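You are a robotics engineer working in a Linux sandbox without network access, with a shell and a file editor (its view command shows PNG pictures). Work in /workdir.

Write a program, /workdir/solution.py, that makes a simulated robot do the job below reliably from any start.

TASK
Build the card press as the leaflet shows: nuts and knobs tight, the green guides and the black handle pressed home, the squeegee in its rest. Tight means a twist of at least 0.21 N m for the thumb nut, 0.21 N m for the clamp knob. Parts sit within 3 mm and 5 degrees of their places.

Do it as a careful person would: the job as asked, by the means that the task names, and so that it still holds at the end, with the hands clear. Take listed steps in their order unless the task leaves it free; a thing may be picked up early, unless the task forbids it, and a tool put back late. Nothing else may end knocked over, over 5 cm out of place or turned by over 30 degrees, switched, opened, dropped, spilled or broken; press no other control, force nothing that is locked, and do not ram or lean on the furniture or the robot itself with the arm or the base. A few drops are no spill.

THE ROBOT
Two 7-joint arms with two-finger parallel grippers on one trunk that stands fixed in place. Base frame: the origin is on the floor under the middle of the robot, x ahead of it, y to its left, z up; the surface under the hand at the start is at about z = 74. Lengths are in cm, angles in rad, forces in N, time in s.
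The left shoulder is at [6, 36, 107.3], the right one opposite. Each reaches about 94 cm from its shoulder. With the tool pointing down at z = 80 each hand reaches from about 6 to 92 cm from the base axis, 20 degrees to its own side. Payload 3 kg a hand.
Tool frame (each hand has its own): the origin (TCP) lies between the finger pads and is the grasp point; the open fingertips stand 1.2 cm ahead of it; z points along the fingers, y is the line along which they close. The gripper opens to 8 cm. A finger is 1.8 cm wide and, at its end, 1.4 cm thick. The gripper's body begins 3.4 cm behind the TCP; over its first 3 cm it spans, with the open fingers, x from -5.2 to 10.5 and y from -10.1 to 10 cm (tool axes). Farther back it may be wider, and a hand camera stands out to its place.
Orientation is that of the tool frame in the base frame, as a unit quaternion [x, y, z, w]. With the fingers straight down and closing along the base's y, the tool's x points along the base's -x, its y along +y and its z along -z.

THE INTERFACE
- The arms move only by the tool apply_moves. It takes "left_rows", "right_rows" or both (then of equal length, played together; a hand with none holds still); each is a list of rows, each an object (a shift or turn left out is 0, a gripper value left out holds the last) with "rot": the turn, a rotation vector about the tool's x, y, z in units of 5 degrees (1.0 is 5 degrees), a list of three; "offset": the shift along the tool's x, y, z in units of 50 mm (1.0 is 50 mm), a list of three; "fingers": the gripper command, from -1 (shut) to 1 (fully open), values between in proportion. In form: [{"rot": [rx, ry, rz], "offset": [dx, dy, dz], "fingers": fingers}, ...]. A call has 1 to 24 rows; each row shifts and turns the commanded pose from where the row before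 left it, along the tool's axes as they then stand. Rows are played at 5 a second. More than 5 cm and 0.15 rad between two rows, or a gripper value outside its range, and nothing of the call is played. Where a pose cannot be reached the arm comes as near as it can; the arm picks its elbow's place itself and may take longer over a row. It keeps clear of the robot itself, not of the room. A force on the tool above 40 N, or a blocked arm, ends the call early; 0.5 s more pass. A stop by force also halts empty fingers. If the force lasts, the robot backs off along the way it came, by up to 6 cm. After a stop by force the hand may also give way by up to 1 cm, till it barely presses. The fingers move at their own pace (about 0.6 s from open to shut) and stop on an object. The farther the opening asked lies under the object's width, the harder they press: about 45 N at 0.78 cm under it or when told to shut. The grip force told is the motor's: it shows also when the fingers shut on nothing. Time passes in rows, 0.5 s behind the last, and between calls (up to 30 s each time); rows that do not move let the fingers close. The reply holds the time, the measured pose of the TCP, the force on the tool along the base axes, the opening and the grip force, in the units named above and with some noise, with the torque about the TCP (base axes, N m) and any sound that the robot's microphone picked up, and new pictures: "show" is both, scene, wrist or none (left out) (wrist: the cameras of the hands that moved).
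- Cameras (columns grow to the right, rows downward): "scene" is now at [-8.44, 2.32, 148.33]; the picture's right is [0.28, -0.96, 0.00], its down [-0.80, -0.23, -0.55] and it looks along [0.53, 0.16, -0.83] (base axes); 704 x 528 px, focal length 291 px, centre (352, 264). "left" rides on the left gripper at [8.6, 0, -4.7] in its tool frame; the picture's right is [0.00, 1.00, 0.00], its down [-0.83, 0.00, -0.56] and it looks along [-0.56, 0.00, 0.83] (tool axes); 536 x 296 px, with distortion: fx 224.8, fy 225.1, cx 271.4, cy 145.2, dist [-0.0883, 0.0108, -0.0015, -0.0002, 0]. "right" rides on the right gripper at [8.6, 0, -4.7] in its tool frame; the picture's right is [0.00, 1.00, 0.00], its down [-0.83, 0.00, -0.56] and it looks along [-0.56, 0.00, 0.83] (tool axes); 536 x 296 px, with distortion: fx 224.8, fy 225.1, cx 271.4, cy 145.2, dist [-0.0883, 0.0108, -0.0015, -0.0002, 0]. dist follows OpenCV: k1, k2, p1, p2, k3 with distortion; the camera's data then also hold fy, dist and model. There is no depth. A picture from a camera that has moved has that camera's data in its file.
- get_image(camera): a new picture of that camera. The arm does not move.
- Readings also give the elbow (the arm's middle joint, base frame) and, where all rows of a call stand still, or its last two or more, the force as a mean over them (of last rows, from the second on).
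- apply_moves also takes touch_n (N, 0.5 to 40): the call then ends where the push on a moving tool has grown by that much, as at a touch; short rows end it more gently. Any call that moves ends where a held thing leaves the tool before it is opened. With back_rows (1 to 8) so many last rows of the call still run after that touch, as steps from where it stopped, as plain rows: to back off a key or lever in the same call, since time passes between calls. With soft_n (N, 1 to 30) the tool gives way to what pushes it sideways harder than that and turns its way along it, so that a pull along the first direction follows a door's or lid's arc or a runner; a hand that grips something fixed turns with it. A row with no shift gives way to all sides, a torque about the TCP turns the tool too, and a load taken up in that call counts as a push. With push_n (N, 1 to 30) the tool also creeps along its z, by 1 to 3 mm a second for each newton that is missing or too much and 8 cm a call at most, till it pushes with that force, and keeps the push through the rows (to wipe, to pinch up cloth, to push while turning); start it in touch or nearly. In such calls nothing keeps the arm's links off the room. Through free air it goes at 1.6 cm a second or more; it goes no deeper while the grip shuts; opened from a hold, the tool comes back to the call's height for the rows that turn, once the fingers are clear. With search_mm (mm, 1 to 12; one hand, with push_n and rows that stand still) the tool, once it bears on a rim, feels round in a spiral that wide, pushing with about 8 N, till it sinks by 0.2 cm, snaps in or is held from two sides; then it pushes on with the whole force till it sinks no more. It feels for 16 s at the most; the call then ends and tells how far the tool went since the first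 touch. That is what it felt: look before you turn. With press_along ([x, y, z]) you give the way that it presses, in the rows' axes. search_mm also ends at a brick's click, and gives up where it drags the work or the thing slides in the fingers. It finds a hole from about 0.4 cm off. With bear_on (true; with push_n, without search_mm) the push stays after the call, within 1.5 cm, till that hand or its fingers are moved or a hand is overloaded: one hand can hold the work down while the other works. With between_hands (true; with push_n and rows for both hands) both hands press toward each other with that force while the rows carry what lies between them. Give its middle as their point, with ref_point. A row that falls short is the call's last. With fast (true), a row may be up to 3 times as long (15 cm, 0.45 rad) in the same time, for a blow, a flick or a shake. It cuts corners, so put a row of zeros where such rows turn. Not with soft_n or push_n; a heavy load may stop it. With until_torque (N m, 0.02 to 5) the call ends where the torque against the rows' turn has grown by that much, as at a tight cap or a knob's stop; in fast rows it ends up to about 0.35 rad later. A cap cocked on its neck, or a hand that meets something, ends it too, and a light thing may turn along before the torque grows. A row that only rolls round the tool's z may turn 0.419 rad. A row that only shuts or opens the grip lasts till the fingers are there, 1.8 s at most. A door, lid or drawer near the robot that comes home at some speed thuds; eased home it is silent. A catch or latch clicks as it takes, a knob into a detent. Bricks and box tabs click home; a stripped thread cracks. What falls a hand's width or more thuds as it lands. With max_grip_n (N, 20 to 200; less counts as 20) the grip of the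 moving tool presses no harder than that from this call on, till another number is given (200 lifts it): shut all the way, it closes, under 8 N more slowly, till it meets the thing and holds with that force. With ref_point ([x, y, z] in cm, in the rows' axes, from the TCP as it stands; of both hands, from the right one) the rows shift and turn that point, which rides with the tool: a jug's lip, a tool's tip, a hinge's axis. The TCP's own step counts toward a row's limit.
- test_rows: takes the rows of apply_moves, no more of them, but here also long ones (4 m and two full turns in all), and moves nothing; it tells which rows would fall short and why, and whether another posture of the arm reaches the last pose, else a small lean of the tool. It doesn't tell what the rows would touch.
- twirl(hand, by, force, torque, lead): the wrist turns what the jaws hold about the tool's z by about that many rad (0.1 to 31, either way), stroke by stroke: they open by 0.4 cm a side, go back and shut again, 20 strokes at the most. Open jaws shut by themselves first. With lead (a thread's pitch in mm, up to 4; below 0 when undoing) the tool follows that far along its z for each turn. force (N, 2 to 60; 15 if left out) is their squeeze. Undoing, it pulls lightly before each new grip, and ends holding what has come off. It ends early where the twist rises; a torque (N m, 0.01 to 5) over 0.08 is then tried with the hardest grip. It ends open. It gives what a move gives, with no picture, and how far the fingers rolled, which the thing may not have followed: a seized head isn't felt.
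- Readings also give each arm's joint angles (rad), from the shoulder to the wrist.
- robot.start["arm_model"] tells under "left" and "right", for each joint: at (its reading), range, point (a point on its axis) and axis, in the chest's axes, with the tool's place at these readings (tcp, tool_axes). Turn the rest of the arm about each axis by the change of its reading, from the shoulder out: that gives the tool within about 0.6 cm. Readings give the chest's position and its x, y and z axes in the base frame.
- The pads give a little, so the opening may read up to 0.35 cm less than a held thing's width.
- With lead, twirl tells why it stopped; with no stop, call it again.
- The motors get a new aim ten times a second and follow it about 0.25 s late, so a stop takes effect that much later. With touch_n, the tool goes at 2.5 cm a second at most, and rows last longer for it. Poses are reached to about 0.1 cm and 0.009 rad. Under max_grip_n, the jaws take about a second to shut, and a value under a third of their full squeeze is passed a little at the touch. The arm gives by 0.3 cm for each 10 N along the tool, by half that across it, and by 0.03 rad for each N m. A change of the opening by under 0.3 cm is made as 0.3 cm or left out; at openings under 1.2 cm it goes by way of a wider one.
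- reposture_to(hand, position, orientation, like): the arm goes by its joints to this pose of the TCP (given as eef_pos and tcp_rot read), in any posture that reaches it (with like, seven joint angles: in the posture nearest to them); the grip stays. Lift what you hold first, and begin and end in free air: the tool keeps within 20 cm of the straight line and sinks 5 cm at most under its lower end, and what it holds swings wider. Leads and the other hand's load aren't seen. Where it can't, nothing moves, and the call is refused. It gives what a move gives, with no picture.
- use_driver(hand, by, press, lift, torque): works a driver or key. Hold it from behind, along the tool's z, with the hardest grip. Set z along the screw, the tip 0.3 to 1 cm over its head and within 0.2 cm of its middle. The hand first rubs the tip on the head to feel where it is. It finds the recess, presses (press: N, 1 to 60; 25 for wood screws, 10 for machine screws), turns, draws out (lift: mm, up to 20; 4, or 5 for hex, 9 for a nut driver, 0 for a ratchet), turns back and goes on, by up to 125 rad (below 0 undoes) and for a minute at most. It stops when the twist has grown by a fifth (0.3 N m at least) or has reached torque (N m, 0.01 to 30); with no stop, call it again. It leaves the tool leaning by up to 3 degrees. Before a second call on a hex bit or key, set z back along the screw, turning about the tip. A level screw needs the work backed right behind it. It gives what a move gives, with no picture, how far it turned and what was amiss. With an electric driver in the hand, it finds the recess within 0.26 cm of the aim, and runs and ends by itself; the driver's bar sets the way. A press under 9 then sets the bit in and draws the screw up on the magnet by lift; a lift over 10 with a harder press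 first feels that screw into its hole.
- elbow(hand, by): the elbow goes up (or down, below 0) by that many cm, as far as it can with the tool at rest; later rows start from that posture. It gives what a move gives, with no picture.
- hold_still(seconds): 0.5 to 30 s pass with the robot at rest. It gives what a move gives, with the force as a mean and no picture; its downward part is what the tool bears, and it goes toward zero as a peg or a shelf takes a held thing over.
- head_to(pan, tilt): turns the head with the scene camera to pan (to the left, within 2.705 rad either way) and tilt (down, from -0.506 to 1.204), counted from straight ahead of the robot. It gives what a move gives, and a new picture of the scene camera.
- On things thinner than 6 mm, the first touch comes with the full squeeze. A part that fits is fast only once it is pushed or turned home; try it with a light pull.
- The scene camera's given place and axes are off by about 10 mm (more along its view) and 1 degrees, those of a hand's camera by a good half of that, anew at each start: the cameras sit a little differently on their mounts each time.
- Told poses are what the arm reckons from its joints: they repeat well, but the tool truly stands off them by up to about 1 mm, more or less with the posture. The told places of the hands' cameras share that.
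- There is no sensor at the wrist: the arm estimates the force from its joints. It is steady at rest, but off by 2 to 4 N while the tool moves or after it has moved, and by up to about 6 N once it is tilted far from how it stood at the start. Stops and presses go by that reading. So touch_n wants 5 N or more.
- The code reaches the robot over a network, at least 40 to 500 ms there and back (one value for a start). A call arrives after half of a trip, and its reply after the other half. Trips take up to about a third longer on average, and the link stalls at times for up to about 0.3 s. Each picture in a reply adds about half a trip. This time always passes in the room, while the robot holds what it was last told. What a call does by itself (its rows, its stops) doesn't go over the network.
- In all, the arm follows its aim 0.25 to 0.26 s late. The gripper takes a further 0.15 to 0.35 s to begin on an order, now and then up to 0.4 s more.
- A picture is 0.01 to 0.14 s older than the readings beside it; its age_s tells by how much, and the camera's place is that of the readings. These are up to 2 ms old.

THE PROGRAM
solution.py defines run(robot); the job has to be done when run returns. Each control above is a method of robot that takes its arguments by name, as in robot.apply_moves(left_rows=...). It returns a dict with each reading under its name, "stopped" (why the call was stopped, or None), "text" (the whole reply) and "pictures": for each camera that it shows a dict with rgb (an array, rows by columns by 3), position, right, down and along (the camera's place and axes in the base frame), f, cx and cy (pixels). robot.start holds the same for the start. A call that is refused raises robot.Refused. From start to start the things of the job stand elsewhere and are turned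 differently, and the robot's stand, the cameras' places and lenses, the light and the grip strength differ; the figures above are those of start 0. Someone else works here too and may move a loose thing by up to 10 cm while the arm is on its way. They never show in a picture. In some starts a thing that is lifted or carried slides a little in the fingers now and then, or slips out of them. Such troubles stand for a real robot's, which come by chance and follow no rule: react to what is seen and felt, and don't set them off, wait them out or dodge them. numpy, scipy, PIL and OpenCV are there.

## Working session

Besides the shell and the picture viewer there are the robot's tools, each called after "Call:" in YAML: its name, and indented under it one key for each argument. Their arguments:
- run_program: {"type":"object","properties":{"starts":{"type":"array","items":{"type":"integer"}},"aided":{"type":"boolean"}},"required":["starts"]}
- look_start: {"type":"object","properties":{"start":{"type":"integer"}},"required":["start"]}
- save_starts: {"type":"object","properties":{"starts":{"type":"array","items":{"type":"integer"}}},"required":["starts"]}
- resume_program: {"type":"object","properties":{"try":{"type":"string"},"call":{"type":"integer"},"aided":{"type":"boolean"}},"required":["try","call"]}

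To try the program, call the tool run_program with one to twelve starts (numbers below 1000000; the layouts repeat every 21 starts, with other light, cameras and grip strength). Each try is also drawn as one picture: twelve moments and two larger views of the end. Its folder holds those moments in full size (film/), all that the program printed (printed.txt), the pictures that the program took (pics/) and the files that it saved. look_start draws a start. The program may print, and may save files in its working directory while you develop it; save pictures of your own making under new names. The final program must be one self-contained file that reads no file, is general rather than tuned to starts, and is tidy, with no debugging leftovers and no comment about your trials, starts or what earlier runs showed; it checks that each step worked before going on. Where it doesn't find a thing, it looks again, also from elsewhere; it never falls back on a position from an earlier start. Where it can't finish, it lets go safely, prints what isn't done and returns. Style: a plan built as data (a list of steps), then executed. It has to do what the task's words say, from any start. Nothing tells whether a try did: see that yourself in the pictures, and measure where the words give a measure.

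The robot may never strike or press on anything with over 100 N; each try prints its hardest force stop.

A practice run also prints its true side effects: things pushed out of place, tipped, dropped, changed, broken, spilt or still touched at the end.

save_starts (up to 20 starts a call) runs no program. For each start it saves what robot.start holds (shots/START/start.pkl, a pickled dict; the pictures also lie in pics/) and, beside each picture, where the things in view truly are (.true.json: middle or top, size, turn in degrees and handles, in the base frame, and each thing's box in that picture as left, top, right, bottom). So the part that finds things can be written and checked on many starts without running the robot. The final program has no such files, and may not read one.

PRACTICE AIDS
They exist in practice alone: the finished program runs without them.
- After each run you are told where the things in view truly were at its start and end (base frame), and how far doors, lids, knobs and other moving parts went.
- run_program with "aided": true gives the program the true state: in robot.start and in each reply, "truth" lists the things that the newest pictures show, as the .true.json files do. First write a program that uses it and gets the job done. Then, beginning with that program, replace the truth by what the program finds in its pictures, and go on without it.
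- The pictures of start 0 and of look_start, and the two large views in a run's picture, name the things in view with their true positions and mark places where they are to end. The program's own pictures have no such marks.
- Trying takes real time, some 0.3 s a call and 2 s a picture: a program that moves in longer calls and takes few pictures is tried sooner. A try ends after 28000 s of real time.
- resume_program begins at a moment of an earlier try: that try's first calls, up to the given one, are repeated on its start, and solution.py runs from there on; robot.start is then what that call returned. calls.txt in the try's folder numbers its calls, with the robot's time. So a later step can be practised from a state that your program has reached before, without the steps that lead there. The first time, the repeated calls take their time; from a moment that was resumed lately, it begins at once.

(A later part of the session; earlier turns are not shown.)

View /workdir/v/mont.png

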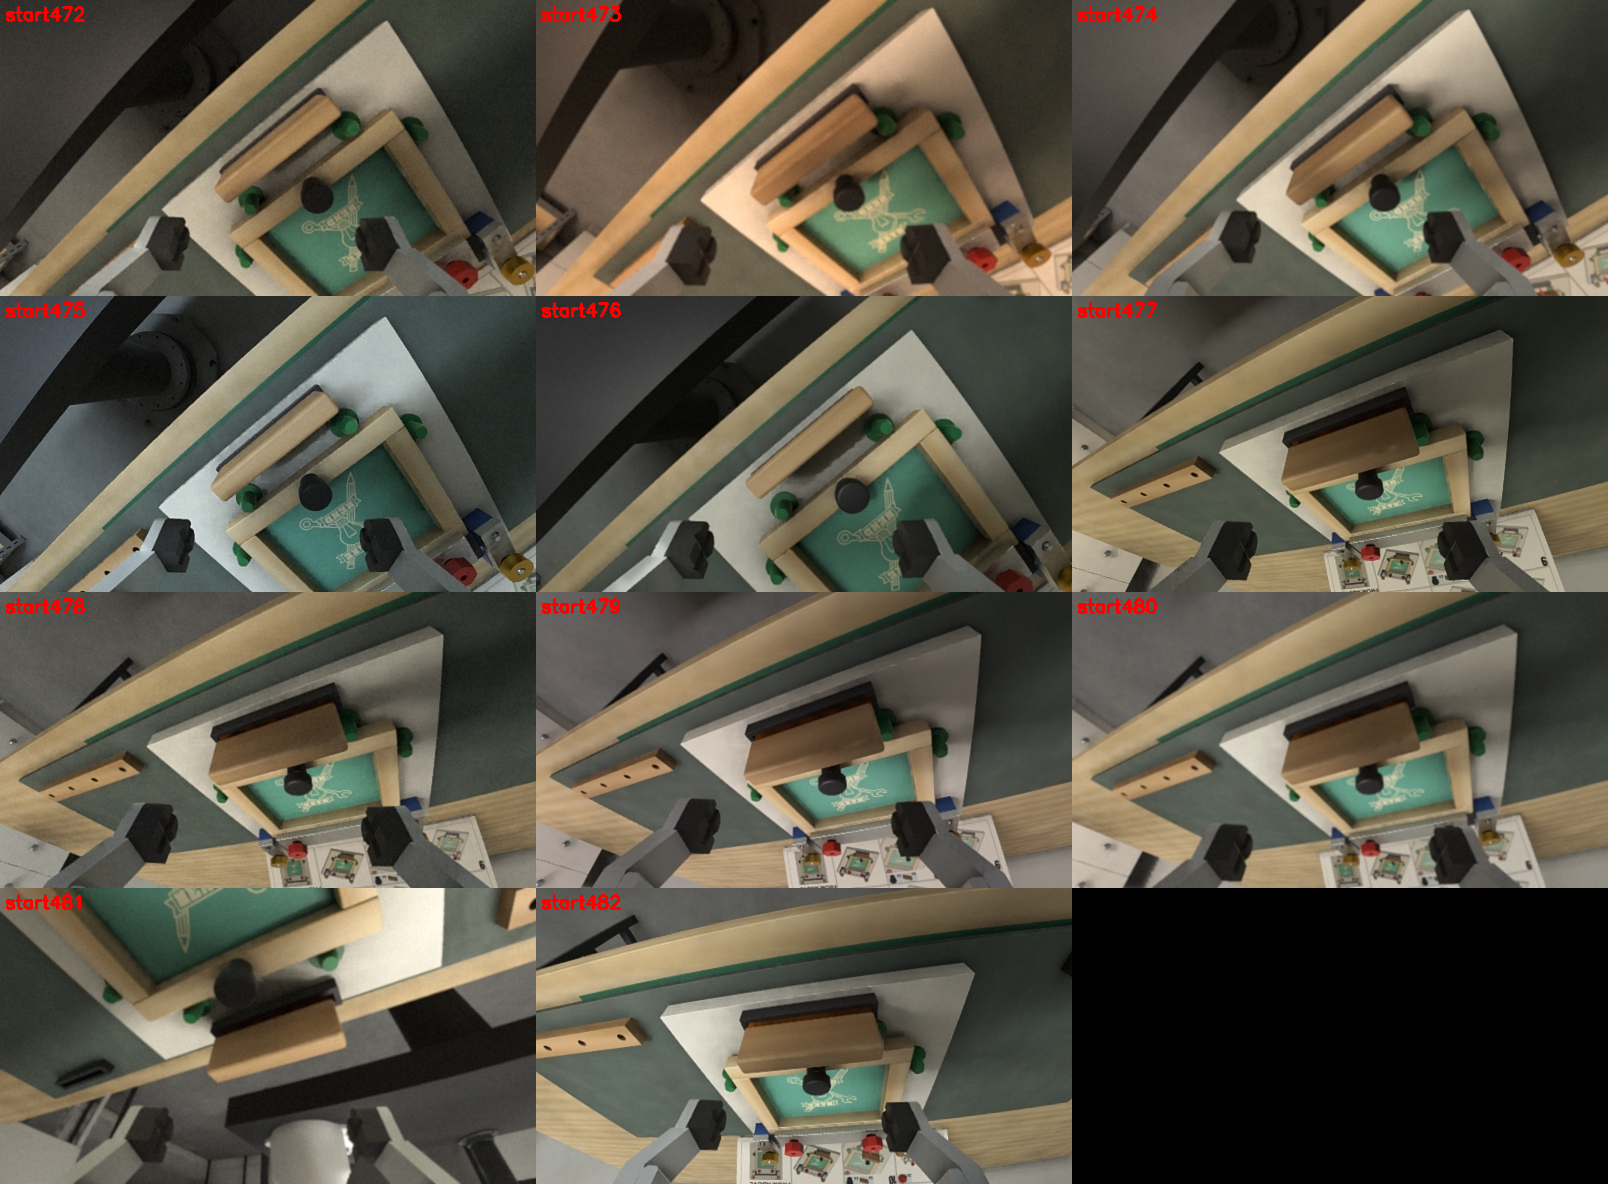

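```bash
cd /workdir && cat runs/04[12]_start*/printed.txt | grep -v "In place" | sed -E 's/(left|right) hand did not.*the held thing left the tool.*/held thing left the tool/; s/the (nut|guide|cover|knob|squeegee)/the PART/' | sort | uniq -c; ls runs/042_start476; grep -vE "^[0-9]+ [0-9.]+ s [a-z_]+$" runs/042_start476/calls.txt | head; grep -rl "61 N" runs/042_start476 --include=*.txt --include=*.json | head
```

```text
      1 Setback: the PART has shifted in the fingers
      6 Setback: the PART is not in the fingers
      5 Setback: the PART is not where it was
      2 Setback: the fingers met something on the way to the PART
      3 Setback: the held thing left the tool
     21 The card press is built.
calls.txt
film
film.png
pics
printed.txt
solution.py
```

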